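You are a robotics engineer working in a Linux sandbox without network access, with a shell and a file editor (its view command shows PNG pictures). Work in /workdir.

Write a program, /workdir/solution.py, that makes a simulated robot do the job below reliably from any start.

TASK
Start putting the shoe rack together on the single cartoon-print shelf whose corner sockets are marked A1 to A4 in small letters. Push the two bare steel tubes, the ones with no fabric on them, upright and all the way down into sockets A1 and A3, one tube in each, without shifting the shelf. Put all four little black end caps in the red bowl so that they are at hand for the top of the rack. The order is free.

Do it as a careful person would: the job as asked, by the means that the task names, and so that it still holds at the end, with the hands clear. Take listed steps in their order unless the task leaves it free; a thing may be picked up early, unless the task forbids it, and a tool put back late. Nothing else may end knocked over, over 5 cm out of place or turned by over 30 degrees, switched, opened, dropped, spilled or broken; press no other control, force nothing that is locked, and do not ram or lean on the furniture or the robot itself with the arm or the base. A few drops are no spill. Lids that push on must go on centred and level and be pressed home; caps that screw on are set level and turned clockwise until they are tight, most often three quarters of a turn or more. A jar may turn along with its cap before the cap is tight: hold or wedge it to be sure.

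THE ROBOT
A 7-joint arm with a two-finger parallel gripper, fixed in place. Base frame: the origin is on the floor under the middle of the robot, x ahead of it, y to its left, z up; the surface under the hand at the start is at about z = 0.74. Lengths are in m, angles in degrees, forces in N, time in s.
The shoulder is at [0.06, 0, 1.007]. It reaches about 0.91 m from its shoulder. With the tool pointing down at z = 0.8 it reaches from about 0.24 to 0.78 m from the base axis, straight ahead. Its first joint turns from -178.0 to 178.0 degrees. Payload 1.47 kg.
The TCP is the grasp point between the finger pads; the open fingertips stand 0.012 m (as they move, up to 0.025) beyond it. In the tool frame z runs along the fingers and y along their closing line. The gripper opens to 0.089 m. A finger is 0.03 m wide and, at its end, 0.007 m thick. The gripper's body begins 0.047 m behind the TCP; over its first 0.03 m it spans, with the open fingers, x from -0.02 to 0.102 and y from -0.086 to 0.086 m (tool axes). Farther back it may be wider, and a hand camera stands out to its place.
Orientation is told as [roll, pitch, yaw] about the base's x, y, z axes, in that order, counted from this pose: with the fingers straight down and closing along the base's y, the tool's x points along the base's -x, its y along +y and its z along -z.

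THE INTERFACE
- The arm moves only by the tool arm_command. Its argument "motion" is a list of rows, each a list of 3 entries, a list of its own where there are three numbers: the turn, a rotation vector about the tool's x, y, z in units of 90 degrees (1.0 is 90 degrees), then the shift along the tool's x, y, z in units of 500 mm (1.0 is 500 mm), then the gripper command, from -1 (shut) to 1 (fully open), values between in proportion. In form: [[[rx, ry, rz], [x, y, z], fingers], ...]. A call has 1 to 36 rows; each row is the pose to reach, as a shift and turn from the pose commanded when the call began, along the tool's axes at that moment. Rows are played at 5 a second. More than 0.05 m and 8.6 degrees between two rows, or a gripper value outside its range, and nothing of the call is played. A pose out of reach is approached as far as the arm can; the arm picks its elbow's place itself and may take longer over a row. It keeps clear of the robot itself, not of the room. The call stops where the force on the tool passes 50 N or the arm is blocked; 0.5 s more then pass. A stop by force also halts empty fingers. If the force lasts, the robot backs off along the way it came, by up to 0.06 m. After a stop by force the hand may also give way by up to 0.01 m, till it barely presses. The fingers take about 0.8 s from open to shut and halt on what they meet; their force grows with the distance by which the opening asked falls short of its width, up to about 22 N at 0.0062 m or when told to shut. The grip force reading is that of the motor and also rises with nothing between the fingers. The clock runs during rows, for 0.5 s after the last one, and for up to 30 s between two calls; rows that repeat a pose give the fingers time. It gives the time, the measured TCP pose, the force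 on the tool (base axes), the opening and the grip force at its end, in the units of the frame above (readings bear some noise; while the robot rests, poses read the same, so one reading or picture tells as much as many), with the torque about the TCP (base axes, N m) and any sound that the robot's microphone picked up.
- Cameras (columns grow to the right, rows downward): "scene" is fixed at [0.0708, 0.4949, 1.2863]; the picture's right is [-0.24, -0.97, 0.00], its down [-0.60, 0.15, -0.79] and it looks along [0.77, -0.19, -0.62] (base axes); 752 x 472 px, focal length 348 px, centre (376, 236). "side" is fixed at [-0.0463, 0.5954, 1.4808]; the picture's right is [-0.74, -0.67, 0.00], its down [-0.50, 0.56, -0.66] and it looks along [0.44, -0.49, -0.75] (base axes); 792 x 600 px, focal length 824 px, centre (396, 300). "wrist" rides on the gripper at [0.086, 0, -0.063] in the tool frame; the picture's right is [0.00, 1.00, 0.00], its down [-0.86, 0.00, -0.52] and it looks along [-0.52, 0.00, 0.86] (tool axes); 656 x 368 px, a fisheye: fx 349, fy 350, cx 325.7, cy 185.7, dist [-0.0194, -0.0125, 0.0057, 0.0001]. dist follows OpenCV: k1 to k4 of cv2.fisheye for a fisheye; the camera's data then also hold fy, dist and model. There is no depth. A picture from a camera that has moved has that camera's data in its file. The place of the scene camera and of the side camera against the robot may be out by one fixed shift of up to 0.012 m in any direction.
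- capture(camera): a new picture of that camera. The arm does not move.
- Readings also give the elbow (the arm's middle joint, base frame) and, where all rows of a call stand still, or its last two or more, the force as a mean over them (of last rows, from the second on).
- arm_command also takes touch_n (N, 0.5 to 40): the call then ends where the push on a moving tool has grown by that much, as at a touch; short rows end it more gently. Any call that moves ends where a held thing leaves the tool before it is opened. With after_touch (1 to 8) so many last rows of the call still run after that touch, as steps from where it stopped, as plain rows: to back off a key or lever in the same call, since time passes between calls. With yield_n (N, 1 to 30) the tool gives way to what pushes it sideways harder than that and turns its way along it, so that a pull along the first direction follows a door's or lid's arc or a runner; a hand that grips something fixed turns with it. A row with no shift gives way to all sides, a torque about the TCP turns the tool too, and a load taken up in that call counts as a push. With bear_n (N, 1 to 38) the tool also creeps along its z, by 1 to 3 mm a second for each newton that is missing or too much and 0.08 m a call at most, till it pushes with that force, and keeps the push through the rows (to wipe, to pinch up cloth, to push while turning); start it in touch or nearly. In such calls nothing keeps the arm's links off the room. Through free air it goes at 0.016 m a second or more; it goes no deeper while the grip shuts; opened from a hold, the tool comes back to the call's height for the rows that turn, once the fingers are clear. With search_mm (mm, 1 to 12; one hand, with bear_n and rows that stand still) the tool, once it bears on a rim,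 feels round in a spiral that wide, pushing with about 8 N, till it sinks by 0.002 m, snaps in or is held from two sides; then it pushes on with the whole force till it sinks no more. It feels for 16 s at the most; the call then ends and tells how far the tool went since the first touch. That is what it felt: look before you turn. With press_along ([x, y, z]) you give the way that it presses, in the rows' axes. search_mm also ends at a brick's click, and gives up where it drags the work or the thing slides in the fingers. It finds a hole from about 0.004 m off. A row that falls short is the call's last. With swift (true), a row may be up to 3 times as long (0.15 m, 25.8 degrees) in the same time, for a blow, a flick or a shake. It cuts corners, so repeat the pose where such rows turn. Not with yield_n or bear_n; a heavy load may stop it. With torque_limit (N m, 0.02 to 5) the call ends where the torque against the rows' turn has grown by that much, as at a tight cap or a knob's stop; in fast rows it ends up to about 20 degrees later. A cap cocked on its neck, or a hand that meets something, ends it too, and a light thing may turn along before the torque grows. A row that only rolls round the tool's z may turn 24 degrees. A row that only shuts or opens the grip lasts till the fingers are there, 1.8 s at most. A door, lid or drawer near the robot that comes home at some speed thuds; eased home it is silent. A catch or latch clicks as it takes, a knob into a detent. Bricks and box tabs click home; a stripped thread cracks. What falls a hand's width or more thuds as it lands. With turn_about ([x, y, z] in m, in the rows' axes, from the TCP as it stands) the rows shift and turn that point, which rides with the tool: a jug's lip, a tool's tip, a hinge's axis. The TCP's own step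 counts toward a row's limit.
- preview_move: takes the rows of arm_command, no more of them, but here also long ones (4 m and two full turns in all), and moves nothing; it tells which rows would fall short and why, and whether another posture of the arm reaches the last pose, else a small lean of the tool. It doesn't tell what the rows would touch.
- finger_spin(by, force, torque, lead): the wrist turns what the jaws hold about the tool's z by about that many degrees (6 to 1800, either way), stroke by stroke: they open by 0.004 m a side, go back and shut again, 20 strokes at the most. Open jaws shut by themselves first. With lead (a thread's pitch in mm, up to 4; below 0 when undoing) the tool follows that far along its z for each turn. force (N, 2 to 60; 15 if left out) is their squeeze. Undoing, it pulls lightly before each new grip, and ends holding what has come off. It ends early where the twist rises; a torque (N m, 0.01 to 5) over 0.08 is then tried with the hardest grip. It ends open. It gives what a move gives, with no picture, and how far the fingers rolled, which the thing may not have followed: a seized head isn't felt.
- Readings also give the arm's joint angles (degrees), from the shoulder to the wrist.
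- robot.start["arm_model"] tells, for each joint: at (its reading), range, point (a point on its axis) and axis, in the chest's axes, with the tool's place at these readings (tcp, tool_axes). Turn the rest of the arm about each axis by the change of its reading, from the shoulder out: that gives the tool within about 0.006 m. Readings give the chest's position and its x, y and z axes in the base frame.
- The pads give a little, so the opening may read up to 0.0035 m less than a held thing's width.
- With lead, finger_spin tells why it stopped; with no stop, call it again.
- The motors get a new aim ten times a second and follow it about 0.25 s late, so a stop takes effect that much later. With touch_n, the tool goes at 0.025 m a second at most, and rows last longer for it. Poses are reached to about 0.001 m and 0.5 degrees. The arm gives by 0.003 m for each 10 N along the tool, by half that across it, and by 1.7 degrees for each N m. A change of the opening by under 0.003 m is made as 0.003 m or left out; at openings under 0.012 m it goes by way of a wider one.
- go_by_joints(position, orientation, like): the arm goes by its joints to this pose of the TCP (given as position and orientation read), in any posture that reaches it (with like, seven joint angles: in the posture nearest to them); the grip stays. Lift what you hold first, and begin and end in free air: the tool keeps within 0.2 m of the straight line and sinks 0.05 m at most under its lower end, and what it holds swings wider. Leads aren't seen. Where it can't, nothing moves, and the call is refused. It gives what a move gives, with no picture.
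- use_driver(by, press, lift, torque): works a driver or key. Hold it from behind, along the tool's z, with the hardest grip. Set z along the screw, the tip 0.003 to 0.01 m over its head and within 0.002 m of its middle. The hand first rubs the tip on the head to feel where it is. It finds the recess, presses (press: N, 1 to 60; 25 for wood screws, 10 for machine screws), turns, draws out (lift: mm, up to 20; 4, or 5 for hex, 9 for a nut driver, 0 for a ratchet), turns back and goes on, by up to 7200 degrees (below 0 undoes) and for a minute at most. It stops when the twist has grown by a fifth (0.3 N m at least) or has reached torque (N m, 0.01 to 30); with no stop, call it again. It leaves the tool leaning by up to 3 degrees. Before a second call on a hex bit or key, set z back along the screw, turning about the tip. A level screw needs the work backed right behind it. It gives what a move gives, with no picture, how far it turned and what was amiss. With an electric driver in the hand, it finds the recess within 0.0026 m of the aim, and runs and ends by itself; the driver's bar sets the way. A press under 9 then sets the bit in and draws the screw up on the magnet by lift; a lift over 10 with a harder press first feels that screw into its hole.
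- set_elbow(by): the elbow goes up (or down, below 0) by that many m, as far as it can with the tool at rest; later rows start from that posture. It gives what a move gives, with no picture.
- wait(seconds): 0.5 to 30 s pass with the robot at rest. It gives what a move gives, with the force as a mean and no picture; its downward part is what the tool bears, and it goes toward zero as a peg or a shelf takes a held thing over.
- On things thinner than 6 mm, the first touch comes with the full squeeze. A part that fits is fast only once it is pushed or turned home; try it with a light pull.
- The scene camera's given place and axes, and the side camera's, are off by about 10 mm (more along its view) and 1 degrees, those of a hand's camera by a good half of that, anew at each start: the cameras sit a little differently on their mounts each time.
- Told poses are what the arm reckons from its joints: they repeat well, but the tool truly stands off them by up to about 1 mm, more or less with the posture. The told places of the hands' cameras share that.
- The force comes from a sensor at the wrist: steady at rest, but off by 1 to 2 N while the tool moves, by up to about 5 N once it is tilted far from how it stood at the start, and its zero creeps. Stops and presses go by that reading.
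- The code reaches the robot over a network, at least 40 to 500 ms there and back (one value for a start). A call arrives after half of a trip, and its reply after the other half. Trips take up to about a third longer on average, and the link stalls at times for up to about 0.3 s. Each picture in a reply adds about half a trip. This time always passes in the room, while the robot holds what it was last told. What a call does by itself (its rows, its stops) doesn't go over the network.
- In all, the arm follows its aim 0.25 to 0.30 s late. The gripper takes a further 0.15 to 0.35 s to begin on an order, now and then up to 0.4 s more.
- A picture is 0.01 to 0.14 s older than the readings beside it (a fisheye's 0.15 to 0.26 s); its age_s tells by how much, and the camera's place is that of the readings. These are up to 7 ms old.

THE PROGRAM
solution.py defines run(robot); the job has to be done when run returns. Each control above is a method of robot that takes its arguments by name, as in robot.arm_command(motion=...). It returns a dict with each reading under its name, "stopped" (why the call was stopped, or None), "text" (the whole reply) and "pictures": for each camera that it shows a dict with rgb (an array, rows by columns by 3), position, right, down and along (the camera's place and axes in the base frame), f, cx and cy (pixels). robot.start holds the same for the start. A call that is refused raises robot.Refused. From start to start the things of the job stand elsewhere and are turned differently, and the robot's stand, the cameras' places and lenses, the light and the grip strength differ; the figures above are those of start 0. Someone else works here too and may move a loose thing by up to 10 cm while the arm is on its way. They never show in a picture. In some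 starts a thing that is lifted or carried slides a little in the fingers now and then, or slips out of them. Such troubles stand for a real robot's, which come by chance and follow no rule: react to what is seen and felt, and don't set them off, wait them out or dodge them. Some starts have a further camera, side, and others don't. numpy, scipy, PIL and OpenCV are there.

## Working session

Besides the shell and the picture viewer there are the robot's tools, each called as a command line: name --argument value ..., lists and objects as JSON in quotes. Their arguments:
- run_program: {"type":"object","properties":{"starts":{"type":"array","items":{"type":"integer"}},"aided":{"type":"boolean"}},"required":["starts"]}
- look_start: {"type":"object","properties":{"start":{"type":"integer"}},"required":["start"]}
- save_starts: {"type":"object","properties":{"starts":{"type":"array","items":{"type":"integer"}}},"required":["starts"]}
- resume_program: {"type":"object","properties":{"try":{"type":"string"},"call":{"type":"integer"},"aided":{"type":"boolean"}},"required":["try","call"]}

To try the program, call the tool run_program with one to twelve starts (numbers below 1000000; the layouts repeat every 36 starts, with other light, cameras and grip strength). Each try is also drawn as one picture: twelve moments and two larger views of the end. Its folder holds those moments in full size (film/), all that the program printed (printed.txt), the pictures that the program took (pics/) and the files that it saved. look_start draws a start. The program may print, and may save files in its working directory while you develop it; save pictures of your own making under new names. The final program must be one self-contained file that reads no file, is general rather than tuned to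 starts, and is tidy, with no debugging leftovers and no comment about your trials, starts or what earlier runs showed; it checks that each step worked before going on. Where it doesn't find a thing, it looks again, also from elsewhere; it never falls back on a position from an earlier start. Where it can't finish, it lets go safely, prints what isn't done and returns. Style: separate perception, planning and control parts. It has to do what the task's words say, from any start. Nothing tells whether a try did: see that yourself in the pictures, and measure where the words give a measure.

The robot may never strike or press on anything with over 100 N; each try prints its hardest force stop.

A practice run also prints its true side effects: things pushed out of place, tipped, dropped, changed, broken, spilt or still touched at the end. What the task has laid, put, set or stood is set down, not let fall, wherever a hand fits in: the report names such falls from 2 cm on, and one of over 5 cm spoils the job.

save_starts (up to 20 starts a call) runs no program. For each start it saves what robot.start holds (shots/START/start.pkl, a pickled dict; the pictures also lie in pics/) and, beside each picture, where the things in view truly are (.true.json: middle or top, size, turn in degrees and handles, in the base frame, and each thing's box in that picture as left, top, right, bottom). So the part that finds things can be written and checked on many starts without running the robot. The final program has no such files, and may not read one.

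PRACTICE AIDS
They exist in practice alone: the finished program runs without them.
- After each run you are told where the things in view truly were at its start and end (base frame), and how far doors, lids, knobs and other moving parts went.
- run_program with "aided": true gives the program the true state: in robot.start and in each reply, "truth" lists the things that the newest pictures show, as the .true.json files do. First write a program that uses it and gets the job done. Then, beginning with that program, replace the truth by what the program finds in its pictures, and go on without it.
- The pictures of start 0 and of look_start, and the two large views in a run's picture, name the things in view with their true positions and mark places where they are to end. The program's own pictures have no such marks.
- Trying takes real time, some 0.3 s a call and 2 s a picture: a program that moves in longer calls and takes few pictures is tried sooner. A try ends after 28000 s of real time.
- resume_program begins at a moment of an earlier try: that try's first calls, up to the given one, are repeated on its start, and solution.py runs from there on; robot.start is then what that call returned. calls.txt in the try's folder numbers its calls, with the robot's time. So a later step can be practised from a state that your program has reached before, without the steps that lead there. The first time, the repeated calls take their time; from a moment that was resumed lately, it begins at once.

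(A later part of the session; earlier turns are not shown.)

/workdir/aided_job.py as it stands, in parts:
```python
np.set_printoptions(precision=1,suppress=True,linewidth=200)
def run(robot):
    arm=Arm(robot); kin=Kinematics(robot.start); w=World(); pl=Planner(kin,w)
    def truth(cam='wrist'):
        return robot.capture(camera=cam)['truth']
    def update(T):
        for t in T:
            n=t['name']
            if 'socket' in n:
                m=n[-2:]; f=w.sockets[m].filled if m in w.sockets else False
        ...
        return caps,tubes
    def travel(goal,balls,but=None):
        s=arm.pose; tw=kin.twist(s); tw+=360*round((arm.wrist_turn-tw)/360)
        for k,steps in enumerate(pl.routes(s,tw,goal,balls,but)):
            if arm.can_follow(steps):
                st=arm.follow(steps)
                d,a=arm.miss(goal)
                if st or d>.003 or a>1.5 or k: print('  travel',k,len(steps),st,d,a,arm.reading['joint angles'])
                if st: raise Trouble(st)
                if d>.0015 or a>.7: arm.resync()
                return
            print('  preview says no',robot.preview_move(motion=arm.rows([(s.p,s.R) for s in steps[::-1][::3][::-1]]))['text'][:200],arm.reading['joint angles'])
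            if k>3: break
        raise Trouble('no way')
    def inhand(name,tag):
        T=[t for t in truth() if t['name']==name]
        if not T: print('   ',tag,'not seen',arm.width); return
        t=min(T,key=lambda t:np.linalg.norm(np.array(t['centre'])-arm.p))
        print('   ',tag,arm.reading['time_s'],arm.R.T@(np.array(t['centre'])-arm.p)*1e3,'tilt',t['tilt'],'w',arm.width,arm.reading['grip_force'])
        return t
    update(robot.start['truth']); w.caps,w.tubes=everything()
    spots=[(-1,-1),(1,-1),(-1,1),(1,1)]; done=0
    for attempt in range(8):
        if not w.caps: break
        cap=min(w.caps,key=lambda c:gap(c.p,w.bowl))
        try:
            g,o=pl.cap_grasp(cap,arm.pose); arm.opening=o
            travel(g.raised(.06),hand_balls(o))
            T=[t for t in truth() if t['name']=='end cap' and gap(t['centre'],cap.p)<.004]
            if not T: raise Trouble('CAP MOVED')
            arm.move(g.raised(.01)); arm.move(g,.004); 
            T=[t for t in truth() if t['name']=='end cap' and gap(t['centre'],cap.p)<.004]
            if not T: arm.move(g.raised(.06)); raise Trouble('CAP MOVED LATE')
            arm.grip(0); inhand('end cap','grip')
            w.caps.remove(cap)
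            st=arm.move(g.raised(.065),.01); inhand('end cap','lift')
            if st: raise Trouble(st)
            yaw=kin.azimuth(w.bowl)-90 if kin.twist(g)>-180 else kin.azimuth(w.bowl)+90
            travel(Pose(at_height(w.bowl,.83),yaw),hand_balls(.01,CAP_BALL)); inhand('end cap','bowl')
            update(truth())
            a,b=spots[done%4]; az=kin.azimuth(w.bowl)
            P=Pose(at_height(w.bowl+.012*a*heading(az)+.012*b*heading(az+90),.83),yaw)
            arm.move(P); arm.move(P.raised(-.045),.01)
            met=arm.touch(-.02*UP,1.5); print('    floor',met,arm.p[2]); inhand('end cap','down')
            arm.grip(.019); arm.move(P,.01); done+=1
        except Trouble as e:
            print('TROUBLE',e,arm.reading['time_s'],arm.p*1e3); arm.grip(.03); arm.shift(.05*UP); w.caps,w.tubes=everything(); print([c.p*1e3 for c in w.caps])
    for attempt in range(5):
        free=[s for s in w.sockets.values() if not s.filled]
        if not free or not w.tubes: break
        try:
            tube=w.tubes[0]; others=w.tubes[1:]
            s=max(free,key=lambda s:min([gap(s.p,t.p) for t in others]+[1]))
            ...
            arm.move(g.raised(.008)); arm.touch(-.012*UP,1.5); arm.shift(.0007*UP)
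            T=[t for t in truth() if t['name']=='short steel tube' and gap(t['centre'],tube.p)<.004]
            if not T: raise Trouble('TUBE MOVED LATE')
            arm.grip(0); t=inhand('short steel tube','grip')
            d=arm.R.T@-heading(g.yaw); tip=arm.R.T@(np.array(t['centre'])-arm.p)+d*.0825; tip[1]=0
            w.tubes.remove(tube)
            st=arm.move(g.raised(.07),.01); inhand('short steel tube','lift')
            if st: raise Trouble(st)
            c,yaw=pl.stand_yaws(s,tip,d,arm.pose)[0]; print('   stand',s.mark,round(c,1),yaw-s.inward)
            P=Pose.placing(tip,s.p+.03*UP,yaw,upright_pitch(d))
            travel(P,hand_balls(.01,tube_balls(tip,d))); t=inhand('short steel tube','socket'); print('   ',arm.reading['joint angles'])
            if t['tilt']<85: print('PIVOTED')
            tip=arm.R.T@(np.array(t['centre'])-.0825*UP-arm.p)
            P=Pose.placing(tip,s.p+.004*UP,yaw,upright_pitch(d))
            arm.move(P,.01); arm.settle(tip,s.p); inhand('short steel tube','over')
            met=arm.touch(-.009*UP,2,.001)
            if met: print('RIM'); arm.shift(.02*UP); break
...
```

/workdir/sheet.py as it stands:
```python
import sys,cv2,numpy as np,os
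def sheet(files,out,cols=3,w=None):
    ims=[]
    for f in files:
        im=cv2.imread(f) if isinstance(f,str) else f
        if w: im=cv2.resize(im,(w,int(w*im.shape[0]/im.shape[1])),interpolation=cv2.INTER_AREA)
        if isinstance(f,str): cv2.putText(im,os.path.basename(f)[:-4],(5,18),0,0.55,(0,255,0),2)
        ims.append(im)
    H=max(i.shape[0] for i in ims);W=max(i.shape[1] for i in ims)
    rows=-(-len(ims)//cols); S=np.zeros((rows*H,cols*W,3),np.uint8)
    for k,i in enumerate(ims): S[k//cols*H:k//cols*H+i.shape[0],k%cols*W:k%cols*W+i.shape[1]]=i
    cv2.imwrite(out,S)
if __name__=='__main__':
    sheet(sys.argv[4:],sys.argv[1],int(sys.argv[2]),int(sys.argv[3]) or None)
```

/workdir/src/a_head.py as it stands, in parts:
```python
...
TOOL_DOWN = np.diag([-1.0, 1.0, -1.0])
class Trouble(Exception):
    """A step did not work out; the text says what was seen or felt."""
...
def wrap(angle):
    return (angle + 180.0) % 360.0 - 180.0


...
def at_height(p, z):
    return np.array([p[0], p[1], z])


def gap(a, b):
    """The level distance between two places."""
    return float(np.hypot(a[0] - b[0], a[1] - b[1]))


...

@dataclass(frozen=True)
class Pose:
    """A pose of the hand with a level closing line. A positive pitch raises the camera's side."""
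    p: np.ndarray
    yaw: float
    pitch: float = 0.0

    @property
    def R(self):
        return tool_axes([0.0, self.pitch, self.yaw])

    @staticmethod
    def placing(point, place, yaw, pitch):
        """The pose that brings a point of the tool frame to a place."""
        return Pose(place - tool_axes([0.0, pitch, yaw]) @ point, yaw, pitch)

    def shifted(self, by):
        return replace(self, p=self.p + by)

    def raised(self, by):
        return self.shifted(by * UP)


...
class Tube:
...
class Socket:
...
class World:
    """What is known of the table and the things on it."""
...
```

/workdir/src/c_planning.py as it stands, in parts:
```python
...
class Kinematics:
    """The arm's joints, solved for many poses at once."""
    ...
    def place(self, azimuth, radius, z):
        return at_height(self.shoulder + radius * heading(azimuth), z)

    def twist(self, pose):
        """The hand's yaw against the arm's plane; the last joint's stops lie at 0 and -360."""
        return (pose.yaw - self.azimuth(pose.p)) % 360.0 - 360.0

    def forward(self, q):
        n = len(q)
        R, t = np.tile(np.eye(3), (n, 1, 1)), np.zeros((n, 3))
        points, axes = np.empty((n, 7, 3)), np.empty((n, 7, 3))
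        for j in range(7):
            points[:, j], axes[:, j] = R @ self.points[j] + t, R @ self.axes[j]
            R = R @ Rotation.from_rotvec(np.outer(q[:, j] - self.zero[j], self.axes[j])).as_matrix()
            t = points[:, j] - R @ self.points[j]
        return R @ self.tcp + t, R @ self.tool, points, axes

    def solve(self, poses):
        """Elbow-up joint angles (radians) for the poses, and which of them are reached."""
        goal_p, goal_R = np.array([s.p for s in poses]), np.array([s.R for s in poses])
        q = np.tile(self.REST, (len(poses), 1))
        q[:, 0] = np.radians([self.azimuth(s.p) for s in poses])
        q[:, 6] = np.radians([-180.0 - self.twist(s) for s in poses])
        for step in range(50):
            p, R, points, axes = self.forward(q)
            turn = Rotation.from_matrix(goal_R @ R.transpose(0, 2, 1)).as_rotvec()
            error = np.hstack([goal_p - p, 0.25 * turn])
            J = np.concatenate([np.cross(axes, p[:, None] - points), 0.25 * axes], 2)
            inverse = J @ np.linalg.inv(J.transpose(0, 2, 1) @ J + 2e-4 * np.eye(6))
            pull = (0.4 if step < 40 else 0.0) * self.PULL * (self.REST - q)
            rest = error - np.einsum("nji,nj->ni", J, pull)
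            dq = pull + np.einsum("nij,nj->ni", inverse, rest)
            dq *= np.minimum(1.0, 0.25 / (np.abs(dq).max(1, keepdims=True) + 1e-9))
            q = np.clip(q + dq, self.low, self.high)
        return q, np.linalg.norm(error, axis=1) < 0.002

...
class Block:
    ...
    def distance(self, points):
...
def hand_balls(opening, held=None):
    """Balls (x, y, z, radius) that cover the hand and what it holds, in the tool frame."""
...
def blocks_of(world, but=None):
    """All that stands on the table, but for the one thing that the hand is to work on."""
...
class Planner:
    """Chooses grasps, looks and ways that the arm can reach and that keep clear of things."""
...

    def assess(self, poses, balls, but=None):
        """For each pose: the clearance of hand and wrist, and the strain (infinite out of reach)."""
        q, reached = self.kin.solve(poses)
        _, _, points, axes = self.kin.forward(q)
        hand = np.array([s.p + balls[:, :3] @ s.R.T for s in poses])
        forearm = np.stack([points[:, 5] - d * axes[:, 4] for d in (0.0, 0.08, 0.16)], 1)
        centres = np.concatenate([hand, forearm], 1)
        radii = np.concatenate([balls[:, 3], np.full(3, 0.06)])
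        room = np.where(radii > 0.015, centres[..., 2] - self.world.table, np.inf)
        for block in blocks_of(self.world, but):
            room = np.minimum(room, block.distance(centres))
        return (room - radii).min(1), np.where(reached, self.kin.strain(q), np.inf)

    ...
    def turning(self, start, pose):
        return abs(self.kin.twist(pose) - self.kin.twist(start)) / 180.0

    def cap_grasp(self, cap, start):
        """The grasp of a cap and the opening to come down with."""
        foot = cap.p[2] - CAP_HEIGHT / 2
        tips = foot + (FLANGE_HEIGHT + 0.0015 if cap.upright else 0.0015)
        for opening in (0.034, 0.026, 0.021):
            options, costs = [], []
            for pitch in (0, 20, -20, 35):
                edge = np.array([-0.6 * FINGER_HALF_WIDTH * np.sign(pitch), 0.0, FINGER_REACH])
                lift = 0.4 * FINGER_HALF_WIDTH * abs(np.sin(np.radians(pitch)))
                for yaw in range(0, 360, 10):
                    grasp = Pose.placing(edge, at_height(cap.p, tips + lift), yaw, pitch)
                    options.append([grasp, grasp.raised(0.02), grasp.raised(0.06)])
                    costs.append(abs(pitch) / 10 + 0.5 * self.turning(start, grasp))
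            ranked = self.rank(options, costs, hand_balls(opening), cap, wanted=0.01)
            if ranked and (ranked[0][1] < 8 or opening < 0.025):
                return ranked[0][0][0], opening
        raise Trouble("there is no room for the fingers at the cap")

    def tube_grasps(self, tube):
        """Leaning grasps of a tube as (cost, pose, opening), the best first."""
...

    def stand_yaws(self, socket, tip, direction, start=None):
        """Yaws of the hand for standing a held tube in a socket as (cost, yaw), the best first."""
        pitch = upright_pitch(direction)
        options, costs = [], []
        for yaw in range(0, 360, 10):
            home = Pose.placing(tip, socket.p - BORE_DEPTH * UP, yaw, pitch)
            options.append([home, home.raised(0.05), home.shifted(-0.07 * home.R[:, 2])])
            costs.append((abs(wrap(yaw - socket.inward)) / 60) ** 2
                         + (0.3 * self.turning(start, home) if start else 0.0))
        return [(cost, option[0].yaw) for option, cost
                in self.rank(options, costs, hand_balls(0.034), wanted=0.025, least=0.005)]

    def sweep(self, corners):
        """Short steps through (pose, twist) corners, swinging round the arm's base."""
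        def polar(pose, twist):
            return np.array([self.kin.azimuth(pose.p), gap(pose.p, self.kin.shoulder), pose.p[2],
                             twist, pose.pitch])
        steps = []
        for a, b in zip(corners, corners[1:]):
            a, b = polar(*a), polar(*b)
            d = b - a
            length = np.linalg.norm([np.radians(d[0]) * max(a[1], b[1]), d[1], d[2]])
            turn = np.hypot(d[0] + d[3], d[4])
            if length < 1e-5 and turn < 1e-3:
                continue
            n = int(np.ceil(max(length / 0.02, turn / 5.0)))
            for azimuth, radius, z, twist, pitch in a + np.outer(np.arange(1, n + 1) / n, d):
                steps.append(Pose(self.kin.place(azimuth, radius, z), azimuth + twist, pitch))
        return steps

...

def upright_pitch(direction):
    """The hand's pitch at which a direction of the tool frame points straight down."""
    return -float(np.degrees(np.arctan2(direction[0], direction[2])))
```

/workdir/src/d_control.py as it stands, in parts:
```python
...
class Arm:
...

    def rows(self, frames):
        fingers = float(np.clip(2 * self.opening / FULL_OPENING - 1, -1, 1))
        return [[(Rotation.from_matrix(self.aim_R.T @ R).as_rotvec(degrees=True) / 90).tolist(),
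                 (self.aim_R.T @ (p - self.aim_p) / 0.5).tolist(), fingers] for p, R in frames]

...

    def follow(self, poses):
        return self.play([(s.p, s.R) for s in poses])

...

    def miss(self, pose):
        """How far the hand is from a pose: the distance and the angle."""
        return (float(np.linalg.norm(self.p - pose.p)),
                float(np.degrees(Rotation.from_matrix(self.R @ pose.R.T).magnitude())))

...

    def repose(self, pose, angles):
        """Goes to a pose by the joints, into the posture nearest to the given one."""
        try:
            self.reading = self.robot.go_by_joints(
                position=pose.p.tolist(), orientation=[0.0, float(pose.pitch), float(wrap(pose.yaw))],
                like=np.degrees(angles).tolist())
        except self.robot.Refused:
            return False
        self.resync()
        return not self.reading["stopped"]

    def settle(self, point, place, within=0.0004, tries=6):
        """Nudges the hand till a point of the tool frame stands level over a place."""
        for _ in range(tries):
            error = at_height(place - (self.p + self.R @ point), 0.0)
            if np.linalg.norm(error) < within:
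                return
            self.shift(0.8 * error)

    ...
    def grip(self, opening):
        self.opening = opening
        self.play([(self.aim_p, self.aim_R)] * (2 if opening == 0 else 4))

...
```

```bash
cd /workdir; python3 - <<'E'
import re
s=open('src/c_planning.py').read()
a=s.index('    def solve(self, poses):'); b=s.index('@dataclass\nclass Block')
s=s[:a]+'''    def seed(self, poses):
        """Plain elbow-up postures to start the search from."""
        q = np.tile(self.REST, (len(poses), 1))
        for row, pose in zip(q, poses):
            azimuth = self.azimuth(pose.p)
            row[0], row[6] = np.radians([azimuth, wrap(azimuth - pose.yaw - 180.0)])
        return q

    def solve(self, goal_p, goal_R, q):
        """Joint angles (radians) for the goals, searched from q, and which goals are reached."""
        for step in range(60):
            p, R, points, axes = self.forward(q)
            turn = Rotation.from_matrix(goal_R @ R.transpose(0, 2, 1)).as_rotvec()
            error = np.hstack([goal_p - p, 0.25 * turn])
            J = np.concatenate([np.cross(axes, p[:, None] - points), 0.25 * axes], 2)
            inverse = J @ np.linalg.inv(J.transpose(0, 2, 1) @ J + 1e-4 * np.eye(6))
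            pull = self.PULL * (self.REST - q)
            pull[:, 6] = 6.0 * (np.clip(q[:, 6], -2.7, 2.7) - q[:, 6])
            pull *= 0.25 if step < 50 else 0.0
            rest = error - np.einsum("nji,nj->ni", J, pull)
            dq = pull + np.einsum("nij,nj->ni", inverse, rest)
            q = q + dq * np.minimum(1.0, 0.25 / (np.abs(dq).max(1, keepdims=True) + 1e-9))
        inside = np.all((q > self.low + 0.03) & (q < self.high - 0.03), 1)
        return q, inside & (np.linalg.norm(error, axis=1) < 0.001)

    def postures(self, poses):
        return self.solve(np.array([s.p for s in poses]), np.array([s.R for s in poses]), self.seed(poses))

    @staticmethod
    def strain(q):
        """How near the postures come to a joint's stop, full stretch or a straight wrist."""
        d = np.degrees(q)
        over = [np.abs(d[:, 6]) - 150, 45 - d[:, 3], d[:, 3] - 155, 25 - d[:, 5],
                d[:, 5] - 135, np.abs(d[:, 4]) - 80, np.abs(d[:, 2]) - 45]
        return np.sum(np.maximum(0.0, np.array(over) / 15.0) ** 2, 0)


'''+s[b:]
a=s.index('    def twist(self, pose):'); b=s.index('    def forward(self')
s=s[:a]+s[b:]
a=s.index('    def assess(self'); b=s.index('    def cap_grasp(')
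s=s[:a]+'''    def clearance(self, q, balls, but=None, skim=False):
        """The room round hand and wrist in each posture; with skim the fingers may be at the table."""
        p, R, points, axes = self.kin.forward(q)
        hand = p[:, None] + np.einsum("nij,kj->nki", R, balls[:, :3])
        forearm = np.stack([points[:, 5] - d * axes[:, 4] for d in (0.0, 0.08, 0.16)], 1)
        centres = np.concatenate([hand, forearm], 1)
        radii = np.concatenate([balls[:, 3], np.full(3, 0.06)])
        room = np.where((radii < 0.015) & skim, np.inf, centres[..., 2] - self.world.table)
        for block in blocks_of(self.world, but):
            room = np.minimum(room, block.distance(centres))
        return (room - radii).min(1)

    def rank(self, options, costs, balls, but=None, wanted=0.015, least=-0.002, now=None):
        """Orders options (equally long lists of poses) by clearance, strain and their own costs."""
        q, reached = self.kin.postures([s for option in options for s in option])
        shape = (len(options), -1)
        room = self.clearance(q, balls, but, skim=True).reshape(shape).min(1)
        strain = np.where(reached, self.kin.strain(q), np.inf).reshape(shape).max(1)
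        total = np.array(costs) + strain + 12.0 * np.maximum(0.0, 1.0 - room / wanted) ** 2
        if now is not None:
            total += 0.15 * np.abs(q[:, 6].reshape(shape)[:, 0] - now[6])
        return [(options[k], total[k]) for k in np.argsort(total)
                if np.isfinite(total[k]) and room[k] > least]

'''+s[b:]
s=s.replace("def cap_grasp(self, cap, start):","def cap_grasp(self, cap, now):").replace("abs(pitch) / 10 + 0.5 * self.turning(start, grasp)","abs(pitch) / 10").replace("cap, wanted=0.01)","cap, wanted=0.01, now=now)")
s=s.replace("direction, start=None):","direction, now=None):").replace('''** 2
                         + (0.3 * self.turning(start, home) if start else 0.0))''',"** 2)").replace("least=0.005)]","least=0.005, now=now)]")
a=s.index('    def sweep(self'); b=s.index('def upright_pitch')
s=s[:a]+'''    def hops(self, now, final, goal, z, radius):
        """Postures that lead from one to another, at least at height z and at most at a radius."""
        here = self.kin.forward(now[None])[0][0]
        ends = np.array([(self.kin.azimuth(p), min(gap(p, self.kin.shoulder), radius), max(p[2], z))
                         for p in (here, goal)])
        count = int(np.ceil(max(gap(here, goal) / 0.2, np.abs(final - now)[:6].max() / 0.7,
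                                abs(final[6] - now[6]) / 1.6, 1e-3)))
        shares = np.linspace(0.0, 1.0, count + 1)[:, None]
        seeds = now + shares * (final - now)
        places = np.array([self.kin.place(*c) for c in ends[0] + shares * (ends[1] - ends[0])])
        q, reached = self.kin.solve(places, self.kin.forward(seeds)[1], seeds)
        used = np.ones(count + 1, bool)
        used[0], used[-1] = (np.linalg.norm(a - b) > 0.01 for a, b in ((places[0], here), (places[-1], goal)))
        return np.vstack([q[used], final]) if reached[used].all() else None

    def routes(self, now, goal, balls, but=None):
        """Yields clear ways to a pose as lists of postures, low and direct ones first."""
        (final,), (reached,) = self.kin.postures([goal])
        if not reached:
            return
        needed = min(0.02, self.clearance(np.array([now, final]), balls, but).min() - 0.003)
        for rise in (0.0, 0.11, 0.14, 0.18, 0.22, 0.27, 0.33):
            for radius in (np.inf, 0.55, 0.45):
                hops = self.hops(now, final, goal.p, self.world.table + rise, radius)
                if hops is None:
                    continue
                path = np.vstack([np.linspace(a, b, 16) for a, b in zip([now, *hops], hops)])
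                if self.clearance(path, balls, but).min() >= needed:
                    yield hops


'''+s[b:]
open('src/c_planning.py','w').write(s)

s=open('src/d_control.py').read()
a=s.index('    @property\n    def wrist_turn'); b=s.index('    def rows(')
s=s[:a]+'''    @property
    def angles(self):
        return np.radians(self.reading["joint angles"])

'''+s[b:]
a=s.index('    def follow('); b=s.index('    def miss(')
s=s[:a]+s[b:]
a=s.index('    def repose('); b=s.index('    def settle(')
s=s[:a]+'''    def hop(self, p, R, angles):
        """Goes to a pose by the joints, into the posture nearest to the given one."""
        orientation = Rotation.from_matrix(R @ TOOL_DOWN).as_euler("xyz", degrees=True)
        self.reading = self.robot.go_by_joints(position=p.tolist(), orientation=orientation.tolist(),
                                               like=np.degrees(angles).tolist())
        self.aim_p, self.aim_R = (self.p, self.R) if self.reading["stopped"] else (p, R)
        return self.reading["stopped"]

'''+s[b:]
open('src/d_control.py','w').write(s)

s=open('aided_job.py').read()
a=s.index('    def travel('); b=s.index('    def inhand(')
s=s[:a]+'''    def travel(goal,balls,but=None):
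        if abs(arm.width-arm.opening)>.004 and arm.opening>0: arm.grip(arm.opening)
        for k,hops in enumerate(pl.routes(arm.angles,goal,balls,but)):
            P,R,_,_=kin.forward(hops); P[-1],R[-1]=goal.p,goal.R
            for p,r,q in zip(P,R,hops):
                st=arm.hop(p,r,q)
                dq=np.degrees(np.abs(arm.angles-q)).max()
                if dq>5 or st: print('  hop',np.degrees(q),np.degrees(arm.angles),st)
                if st: raise Trouble(st)
                if len(balls)>60: inhand('short steel tube','hop')
            return
        raise Trouble('no way')
'''+s[b:]
s=s.replace("pl.cap_grasp(cap,arm.pose)","pl.cap_grasp(cap,arm.angles)").replace("tip,d,arm.pose)","tip,d,arm.angles)").replace("if kin.twist(g)>-180","if arm.angles[6]<0").replace("arm.grip(.019)","arm.grip(arm.width+.009)")
s=s.replace("def run(robot):","LOG=open('log.txt','w')\nimport builtins\ndef print(*a): builtins.print(*a,file=LOG,flush=True)\ndef run(robot):")
s=s.replace("'tilt',t['tilt'],","'tilt',t['tilt'],'yaw',t['yaw'],t['foot_top_z'],")
s=s.replace("for attempt in range(8):","for attempt in range(0):")
open('aided_job.py','w').write(s)
E
cat src/a_head.py src/c_planning.py src/d_control.py aided_job.py > solution.py; python3 - <<'E'
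import pickle,time,numpy as np,json,glob
import solution as S
print(len(S.hand_balls(.01)))
for s in range(18):
    d=pickle.load(open(f'shots/{s}/start.pkl','rb')); k=S.Kinematics(d); w=S.World()
    th={}
    for f in glob.glob(f'shots/{s}/pics/*.true.json'):
        for t in json.load(open(f))['things']: th[(t['name'],tuple(t.get('centre',t.get('top'))))]=t
    for (n,c),t in th.items():
        c=np.array(c)
        if 'socket' in n: w.sockets[n[-2:]]=S.Socket(c+[0,0,.018],t['yaw'],n[-2:])
        if 'bowl' in n: w.bowl=S.at_height(c,.788)
        if 'steel' in n: w.tubes.append(S.Tube(c,t['yaw']))
    pl=S.Planner(k,w); o=[]; t0=time.time()
    for t in w.tubes:
        G=pl.tube_grasps(t); o.append((round(G[0][0],1),G[0][2]) if G else None)
    dd=np.array([.707,0,.707]); tip=np.array([.052,0,.086])
    for so in w.sockets.values():
        c,y=pl.stand_yaws(so,tip,dd)[0]; o.append((so.mark,round(c,1),S.wrap(y-so.inward)))
    print(s,str(o).replace('np.float64',''),round(time.time()-t0,1))
E
```

```text
49
0 [((1.7), 0.032), ((1.3), 0.032), ('A1', (0.8), -45.0), ('A3', (0.0), -5.0)] 0.3
1 [((1.0), 0.032), ((0.1), 0.032), ('A1', (0.1), 20.0), ('A3', (0.1), -20.0)] 0.3
2 [((0.2), 0.032), ((0.6), 0.032), ('A1', (0.6), -45.0), ('A3', (0.0), -5.0)] 0.3
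3 [((0.2), 0.032), ((0.6), 0.032), ('A1', (0.6), -45.0), ('A3', (0.0), -5.0)] 0.3
4 [((0.3), 0.032), ((0.3), 0.032), ('A1', (0.4), -35.0), ('A3', (0.0), -5.0)] 0.3
5 [((0.0), 0.032), ((0.2), 0.032), ('A1', (0.1), 20.0), ('A3', (0.2), -20.0)] 0.3
6 [((0.0), 0.032), ((0.3), 0.032), ('A1', (0.4), -35.0), ('A3', (0.0), -5.0)] 0.3
7 [((0.0), 0.032), ((0.0), 0.032), ('A1', (0.4), -35.0), ('A3', (0.0), -5.0)] 0.3
8 [((1.7), 0.032), ((0.6), 0.032), ('A1', (0.4), -35.0), ('A3', (0.0), -5.0)] 0.3
9 [((0.2), 0.032), ((0.7), 0.032), ('A1', (0.6), -45.0), ('A3', (0.0), -5.0)] 0.3
10 [((0.5), 0.032), ((0.1), 0.032), ('A1', (0.6), -45.0), ('A3', (0.0), -5.0)] 0.3
11 [((0.4), 0.032), ((0.4), 0.032), ('A1', (0.4), -35.0), ('A3', (0.0), -5.0)] 0.3
12 [((0.9), 0.032), ((0.0), 0.032), ('A1', (0.8), -45.0), ('A3', (0.0), -5.0)] 0.3
13 [((0.0), 0.032), ((1.3), 0.032), ('A1', (0.4), -35.0), ('A3', (0.0), -5.0)] 0.4
14 [((0.3), 0.032), ((0.2), 0.032), ('A1', (0.4), -35.0), ('A3', (0.0), -5.0)] 0.3
15 [((0.8), 0.032), ((0.7), 0.032), ('A1', (0.6), -45.0), ('A3', (0.0), -5.0)] 0.3
16 [((0.0), 0.032), ((1.0), 0.032), ('A1', (0.4), -35.0), ('A3', (0.0), -5.0)] 0.3
17 [((0.5), 0.032), ((1.0), 0.032), ('A1', (0.4), -35.0), ('A3', (0.0), -5.0)] 0.3
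```

run_program --starts '[0,2,3,5,7,8]' --aided true

```text
start 0: the program ran to its end; ended at 70 s after 54 calls; force stops 0; side effects: none; picture: runs/010_start0/film.png
truly, at the start (base frame, m): short steel tube middle [0.336, 0.148, 0.745], turned -157.0 degrees; socket marked A1 top [0.57, -0.016, 0.76], turned 5.0 degrees; short steel tube middle [0.373, 0.059, 0.745], turned -5.0 degrees; socket marked A3 top [0.533, 0.406, 0.76], turned 5.0 degrees; end cap middle [0.421, 0.264, 0.748], turned 146.0 degrees; plastic bowl middle [0.362, -0.077, 0.764], turned 125.0 degrees; end cap middle [0.277, 0.295, 0.748], turned 1.0 degrees; end cap middle [0.429, 0.378, 0.748], turned -48.0 degrees; end cap middle [0.333, 0.447, 0.748], turned -48.0 degrees
truly, at the end (base frame, m): short steel tube middle [0.57, -0.015, 0.843], turned -22.0 degrees; socket marked A1 top [0.57, -0.015, 0.76], turned 5.0 degrees; short steel tube middle [0.534, 0.407, 0.843], turned -128.0 degrees; socket marked A3 top [0.534, 0.407, 0.76], turned 5.0 degrees; end cap middle [0.421, 0.264, 0.748], turned 146.0 degrees; plastic bowl middle [0.362, -0.077, 0.764], turned 125.0 degrees; end cap middle [0.277, 0.295, 0.748], turned 1.0 degrees; end cap middle [0.429, 0.378, 0.748], turned -48.0 degrees; end cap middle [0.333, 0.447, 0.748], turned -48.0 degrees; A-marked shoe rack shelf middle [0.665, 0.206, 0.759], turned 5.0 degrees; C-marked shoe rack shelf middle [0.834, -0.15, 0.797], turned -82.0 degrees; B-marked shoe rack shelf middle [0.836, -0.165, 0.835], turned -82.0 degrees; D-marked shoe rack shelf middle [0.836, -0.165, 0.759], turned -82.0 degrees

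start 2: the program ran to its end; ended at 81 s after 54 calls; force stops 0; side effects: spare tube is still touched; picture: runs/010_start2/film.png
truly, at the start (base frame, m): short steel tube middle [0.348, 0.421, 0.745], turned 89.0 degrees; socket marked A1 top [0.57, 0.034, 0.76], turned 5.0 degrees; short steel tube middle [0.242, 0.225, 0.745], turned -82.0 degrees; socket marked A3 top [0.533, 0.456, 0.76], turned 5.0 degrees; end cap middle [0.394, 0.277, 0.748], turned 86.0 degrees; plastic bowl middle [0.385, -0.061, 0.764], turned 0.0 degrees; end cap middle [0.36, 0.231, 0.748], turned 30.0 degrees; end cap middle [0.409, 0.375, 0.748], turned 145.0 degrees; end cap middle [0.237, 0.372, 0.748], turned 151.0 degrees
truly, at the end (base frame, m): short steel tube middle [0.57, 0.034, 0.842], turned -5.0 degrees; socket marked A1 top [0.569, 0.034, 0.76], turned 5.0 degrees; short steel tube middle [0.532, 0.456, 0.88], turned 0.0 degrees; socket marked A3 top [0.533, 0.455, 0.76], turned 5.0 degrees; end cap middle [0.394, 0.277, 0.748], turned 86.0 degrees; plastic bowl middle [0.385, -0.061, 0.764], turned 0.0 degrees; end cap middle [0.36, 0.231, 0.748], turned 30.0 degrees; end cap middle [0.409, 0.375, 0.748], turned 145.0 degrees; end cap middle [0.237, 0.372, 0.748], turned 151.0 degrees; side panel tube middle [0.512, 0.677, 0.745], turned -85.0 degrees; A-marked shoe rack shelf middle [0.665, 0.254, 0.759], turned 5.0 degrees; side panel tube middle [0.531, 0.703, 0.746], turned -89.0 degrees; side panel tube middle [0.572, 0.697, 0.747], turned -96.0 degrees; side panel tube middle [0.597, 0.696, 0.747], turned -108.0 degrees; side panel middle [0.625, 0.687, 0.741], its own corners [[0.514, 0.738, 0.741], [0.525, 0.617, 0.741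], [0.735, 0.635, 0.745], [0.725, 0.757, 0.745]], 100% lying open; side panel tube middle [0.556, 0.724, 0.746], turned -96.0 degrees

start 3: the program ran to its end; ended at 67 s after 60 calls; force stops 0; side effects: spare tube is still touched; picture: runs/010_start3/film.png
truly, at the start (base frame, m): short steel tube middle [0.35, 0.382, 0.745], turned 90.0 degrees; socket marked A1 top [0.57, 0.034, 0.76], turned 5.0 degrees; short steel tube middle [0.278, 0.307, 0.745], turned 81.0 degrees; socket marked A3 top [0.533, 0.456, 0.76], turned 5.0 degrees; end cap middle [0.443, 0.379, 0.748], turned -128.0 degrees; plastic bowl middle [0.423, -0.015, 0.764], turned 79.0 degrees; end cap middle [0.319, 0.38, 0.748], turned 128.0 degrees; end cap middle [0.45, 0.522, 0.748], turned 46.0 degrees; end cap middle [0.317, 0.491, 0.748], turned -104.0 degrees; A-marked shoe rack shelf middle [0.665, 0.255, 0.759], turned 5.0 degrees
truly, at the end (base frame, m): short steel tube middle [0.569, 0.033, 0.842], turned -73.0 degrees; socket marked A1 top [0.569, 0.033, 0.76], turned 5.0 degrees; short steel tube middle [0.533, 0.455, 0.88], turned 177.0 degrees; socket marked A3 top [0.533, 0.455, 0.76], turned 5.0 degrees; end cap middle [0.443, 0.379, 0.748], turned -128.0 degrees; plastic bowl middle [0.423, -0.015, 0.764], turned 79.0 degrees; end cap middle [0.319, 0.38, 0.748], turned 128.0 degrees; end cap middle [0.45, 0.522, 0.748], turned 46.0 degrees; end cap middle [0.317, 0.491, 0.748], turned -104.0 degrees; side panel tube middle [0.512, 0.677, 0.745], turned -85.0 degrees; A-marked shoe rack shelf middle [0.664, 0.254, 0.759], turned 5.0 degrees; side panel tube middle [0.531, 0.703, 0.746], turned -89.0 degrees; side panel tube middle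 [0.572, 0.697, 0.747], turned -96.0 degrees; side panel tube middle [0.597, 0.696, 0.747], turned -108.0 degrees; side panel middle [0.625, 0.687, 0.741], its own corners [[0.514, 0.738, 0.741], [0.525, 0.617, 0.741], [0.735, 0.635, 0.745], [0.725, 0.757, 0.745]], 100% lying open; side panel tube middle [0.556, 0.724, 0.746], turned -96.0 degrees

start 5: the program ran to its end; ended at 39 s after 32 calls; force stops 0; side effects: spare tube is still touched; picture: runs/010_start5/film.png
truly, at the start (base frame, m): short steel tube middle [0.49, 0.371, 0.745], turned 135.0 degrees; socket marked A1 top [0.697, 0.321, 0.76], turned 50.0 degrees; short steel tube middle [0.436, 0.214, 0.745], turned 72.0 degrees; socket marked A3 top [0.373, 0.593, 0.76], turned 50.0 degrees; end cap middle [0.356, 0.384, 0.748], turned -95.0 degrees; plastic bowl middle [0.594, 0.161, 0.764], turned 101.0 degrees; end cap middle [0.172, 0.349, 0.748], turned -125.0 degrees; end cap middle [0.254, 0.528, 0.748], turned 40.0 degrees; end cap middle [0.163, 0.492, 0.748], turned -19.0 degrees
truly, at the end (base frame, m): short steel tube middle [0.373, 0.592, 0.88], turned -149.0 degrees; socket marked A1 top [0.697, 0.321, 0.76], turned 50.0 degrees; short steel tube middle [0.436, 0.214, 0.745], turned 72.0 degrees; socket marked A3 top [0.373, 0.593, 0.76], turned 50.0 degrees; end cap middle [0.356, 0.384, 0.748], turned -95.0 degrees; plastic bowl middle [0.594, 0.161, 0.764], turned 101.0 degrees; end cap middle [0.172, 0.349, 0.748], turned -125.0 degrees; end cap middle [0.254, 0.528, 0.748], turned 40.0 degrees; end cap middle [0.163, 0.492, 0.748], turned -19.0 degrees; side panel tube middle [0.201, 0.735, 0.745], turned -40.0 degrees; side panel tube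 middle [0.196, 0.766, 0.746], turned -44.0 degrees; side panel tube middle [0.229, 0.792, 0.747], turned -51.0 degrees; A-marked shoe rack shelf middle [0.608, 0.545, 0.759], turned 50.0 degrees; side panel tube middle [0.248, 0.808, 0.747], turned -62.0 degrees; side panel middle [0.274, 0.821, 0.741], its own corners [[0.159, 0.779, 0.741], [0.253, 0.701, 0.741], [0.388, 0.863, 0.745], [0.295, 0.942, 0.745]], 100% lying open; side panel tube middle [0.199, 0.8, 0.746], turned -51.0 degrees

start 7: the program ran to its end; ended at 36 s after 33 calls; force stops 0; side effects: spare tube is still touched; picture: runs/010_start7/film.png
truly, at the start (base frame, m): short steel tube middle [0.561, 0.38, 0.745], turned -92.0 degrees; socket marked A1 top [0.67, 0.034, 0.76], turned 5.0 degrees; short steel tube middle [0.416, 0.191, 0.745], turned 103.0 degrees; socket marked A3 top [0.633, 0.456, 0.76], turned 5.0 degrees; end cap middle [0.463, 0.383, 0.748], turned -42.0 degrees; plastic bowl middle [0.524, 0.027, 0.764], turned 3.0 degrees; end cap middle [0.424, 0.303, 0.748], turned -168.0 degrees; end cap middle [0.446, 0.475, 0.748], turned 31.0 degrees; end cap middle [0.384, 0.448, 0.748], turned -173.0 degrees
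truly, at the end (base frame, m): short steel tube middle [0.633, 0.456, 0.879], turned -179.0 degrees; socket marked A1 top [0.67, 0.034, 0.76], turned 5.0 degrees; short steel tube middle [0.416, 0.191, 0.745], turned 103.0 degrees; socket marked A3 top [0.633, 0.456, 0.76], turned 5.0 degrees; end cap middle [0.463, 0.383, 0.748], turned -42.0 degrees; plastic bowl middle [0.524, 0.027, 0.764], turned 3.0 degrees; end cap middle [0.424, 0.303, 0.748], turned -168.0 degrees; end cap middle [0.446, 0.475, 0.748], turned 31.0 degrees; end cap middle [0.384, 0.448, 0.748], turned -173.0 degrees; side panel tube middle [0.612, 0.677, 0.745], turned -85.0 degrees; A-marked shoe rack shelf middle [0.765, 0.255, 0.759], turned 5.0 degrees; side panel tube middle [0.631, 0.703, 0.746], turned -89.0 degrees; side panel tube middle [0.672, 0.697, 0.747], turned -96.0 degrees; side panel tube middle [0.697, 0.696, 0.747], turned -108.0 degrees; side panel middle [0.725, 0.687, 0.741], its own corners [[0.614, 0.738, 0.741], [0.625, 0.617, 0.741], [0.835, 0.635, 0.745], [0.825, 0.757, 0.745]], 100% lying open; side panel tube middle [0.656, 0.724, 0.746], turned -96.0 degrees

start 8: the program ran to its end; ended at 86 s after 61 calls; force stops 0; side effects: none; picture: runs/010_start8/film.png
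truly, at the start (base frame, m): short steel tube middle [0.482, 0.312, 0.745], turned -160.0 degrees; socket marked A1 top [0.62, 0.084, 0.76], turned 5.0 degrees; short steel tube middle [0.327, 0.217, 0.745], turned 8.0 degrees; socket marked A3 top [0.583, 0.506, 0.76], turned 5.0 degrees; end cap middle [0.407, 0.391, 0.748], turned 147.0 degrees; plastic bowl middle [0.454, -0.048, 0.764], turned 168.0 degrees; end cap middle [0.323, 0.279, 0.748], turned -66.0 degrees; end cap middle [0.415, 0.485, 0.748], turned 176.0 degrees; end cap middle [0.356, 0.462, 0.748], turned -102.0 degrees
truly, at the end (base frame, m): short steel tube middle [0.619, 0.084, 0.842], turned -17.0 degrees; socket marked A1 top [0.619, 0.084, 0.76], turned 5.0 degrees; short steel tube middle [0.582, 0.505, 0.843], turned -170.0 degrees; socket marked A3 top [0.582, 0.505, 0.76], turned 5.0 degrees; end cap middle [0.407, 0.391, 0.748], turned 147.0 degrees; plastic bowl middle [0.454, -0.048, 0.764], turned 168.0 degrees; end cap middle [0.323, 0.279, 0.748], turned -66.0 degrees; end cap middle [0.415, 0.485, 0.748], turned 176.0 degrees; end cap middle [0.356, 0.462, 0.748], turned -102.0 degrees; A-marked shoe rack shelf middle [0.714, 0.305, 0.759], turned 5.0 degrees; C-marked shoe rack shelf middle [0.884, -0.05, 0.797], turned -82.0 degrees; B-marked shoe rack shelf middle [0.886, -0.065, 0.835], turned -82.0 degrees; D-marked shoe rack shelf middle [0.886, -0.065, 0.759], turned -82.0 degrees
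```

```bash
cd /workdir; n=$(ls runs | tail -1 | cut -c1-3); for d in runs/${n}_*; do echo == $d; grep -v -E "^ +\[|stand|over |hop [0-9]" $d/log.txt | sed 's/w 0.0[01].*//' | cut -c1-130; done
```

```text
== runs/010_start0
tube [336. 148. 745.] -157.0 cost 1.7 23.0 0.032
    grip 12.9 [-7.3 -0.  27.5] tilt 1 yaw -157.0 [0.74, 0.75] 
    lift 15.4 [-7.4 -0.2 27.3] tilt 1 yaw -157.0 [0.809, 0.82] 
    socket 20.0 [-6.9 -0.5 27.6] tilt 90 yaw -115.0 [0.807, 0.973] 
    pushed False [536.  407.3 752.1] [-1.  -1.8 11.1]
    home 28.9 [-12.4  -0.3  21.2] tilt 89 yaw -127.0 [0.76, 0.925] 
tube [373.  59. 745.] -5.0 cost 1.3 -5.0 0.032
    grip 46.3 [-7.  -0.1 27.7] tilt 1 yaw -5.0 [0.74, 0.75] 
    lift 48.8 [-7.1 -0.2 27.4] tilt 1 yaw -5.0 [0.81, 0.82] 
  hop [  20.     6.5   -1.   123.7  -28.8   70.  -115.2] [  13.4    6.3    5.8  123.7  -29.5   70.3 -114.6] None
    socket 55.1 [-6.6 -0.4 28.2] tilt 90 yaw 59.0 [0.808, 0.973] 
    pushed False [573.1 -16.6 750.2] [-1.7  0.  11.1]
    home 64.1 [-13.   -0.1  20. ] tilt 89 yaw -12.0 [0.76, 0.925] 
== runs/010_start2
tube [348. 421. 745.] 89.0 cost 0.2 89.0 0.032
  hop [ 46.8   2.8  -0.4 115.7 -24.9  78.2  16.8] [ 38.    2.9   8.5 115.6 -25.2  78.3  16.9] None
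    grip 21.0 [-6.6  0.6 26.9] tilt 2 yaw 89.0 [0.74, 0.75] 
    lift 24.0 [-7.1  0.1 27. ] tilt 2 yaw 89.0 [0.81, 0.82] 
  hop [ 16.    0.2  -0.1 137.  -71.9  37.9 -66.2] [ 24.7   0.3  -8.7 136.8 -71.4  38.2 -66.6] None
    socket 33.0 [-7.6  0.3 27.5] tilt 90 yaw 18.0 [0.809, 0.974] 
    pushed True [571.7  33.3 758.6] [-0.3  0.  -0.6]
    home 42.0 [-8.2  0.2 25.5] tilt 89 yaw -1.0 [0.761, 0.926] 
tube [242. 225. 745.] -82.0 cost 0.6 98.0 0.032
  hop [ 42.9  -1.1   0.3 138.5 -49.7  58.5  12.7] [ 36.3  -0.8   7.  138.3 -49.5  58.8  12.7] None
    grip 62.9 [-6.5  0.8 26.8] tilt 1 yaw -82.0 [0.74, 0.75] 
    lift 65.8 [-6.8  0.1 27.1] tilt 1 yaw -83.0 [0.81, 0.821] 
    socket 74.9 [-8.9  0.1 26.2] tilt 94 yaw 1.0 [0.809, 0.974] 
RIM
== runs/010_start3
tube [350. 382. 745.] 90.0 cost 1.7 90.0 0.032
    grip 17.3 [13.3 -0.2 49.2] tilt 1 yaw 90.0 [0.74, 0.75] 
    lift 19.5 [13.7  0.  49. ] tilt 1 yaw 90.0 [0.809, 0.819] 
    socket 24.5 [13.5 -1.2 49.5] tilt 92 yaw -136.0 [0.808, 0.973] 
    pushed True [572.8  33.8 759. ] [ 0.4 -0.4  0.7]
    home 35.4 [14.6 -0.6 47.7] tilt 90 yaw -62.0 [0.76, 0.925] 
tube [278. 307. 745.] 81.0 cost 0.6 81.0 0.032
    grip 52.8 [-7.7 -0.2 27.5] tilt 1 yaw 81.0 [0.74, 0.75] 
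    lift 54.9 [-7.7 -0.7 27.2] tilt 2 yaw 81.0 [0.809, 0.819] 
    socket 62.5 [-9.7 -0.6 26.7] tilt 95 yaw 177.0 [0.809, 0.975] 
RIM
== runs/010_start5
tube [490. 371. 745.] 135.0 cost 0.0 135.0 0.032
    grip 17.9 [-7.5  0.8 27.5] tilt 1 yaw 136.0 [0.74, 0.75] 
    lift 20.4 [-7.5 -0.2 27.9] tilt 1 yaw 136.0 [0.809, 0.819] 
  hop [ 69.8   6.9  -2.6 129.8 -79.6  25.5 -72.9] [ 62.5   7.    5.1 129.7 -80.2  26.4 -72.9] None
    socket 31.2 [-5.1  0.  26.1] tilt 93 yaw -149.0 [0.807, 0.972] 
RIM
== runs/010_start7
tube [561. 380. 745.] -92.0 cost 0.0 -92.0 0.032
    grip 13.5 [-6.4  0.5 27.2] tilt 1 yaw -92.0 [0.74, 0.75] 
    lift 16.1 [-8.3  0.8 26.4] tilt 2 yaw -92.0 [0.807, 0.823] 
    socket 26.1 [-8.5  0.2 26.5] tilt 93 yaw -179.0 [0.81, 0.975] 
RIM
== runs/010_start8
tube [482. 312. 745.] -160.0 cost 1.7 20.0 0.032
    grip 17.2 [-21.5  -0.2  13.3] tilt 1 yaw -161.0 [0.74, 0.75] 
    lift 20.1 [-21.2  -0.   13.3] tilt 1 yaw -161.0 [0.809, 0.82] 
    socket 27.1 [-20.8   0.2  14. ] tilt 90 yaw 72.0 [0.808, 0.973] 
    pushed True [584.9 507.9 759.4] [-0.3  0.1 -0.3]
    home 42.6 [-21.6   0.1  13.2] tilt 89 yaw -146.0 [0.76, 0.925] 
tube [327. 217. 745.] 8.0 cost 0.6 8.0 0.032
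    grip 60.5 [-6.7 -0.1 28. ] tilt 0 yaw 8.0 [0.74, 0.75] 
    lift 63.4 [-6.8 -0.4 28.3] tilt 0 yaw 8.0 [0.809, 0.819] 
    socket 70.4 [-6.7  0.6 28. ] tilt 90 yaw 101.0 [0.808, 0.973] 
    pushed True [621.4  83.9 759.5] [-0.5 -0.1 -0.6]
    home 80.3 [-6.4  0.1 27.7] tilt 89 yaw -3.0 [0.76, 0.925] 
```

```bash
cd /workdir; python3 - <<'E'
import cv2,glob,json,numpy as np
from sheet import sheet
ims=[]
for d in sorted(glob.glob('runs/010_*')):
    k=0
    for f in sorted(glob.glob(d+'/pics/*wrist.png')):
        j=json.load(open(f[:-3]+'json'))
        if j['along'][2]>-0.35 and 0.86<j['position'][2]<0.91 and k<3:
            im=cv2.imread(f)[0:150,270:380]; im=cv2.resize(im,None,fx=2.9,fy=2.9,interpolation=cv2.INTER_CUBIC)
            cv2.putText(im,d[14:]+' '+f[-13:-10],(5,420),0,.7,(0,255,0),2); ims.append(im); k+=1
sheet(ims[:18],'view/a.png',6)
E
```

```text
(no output)
```

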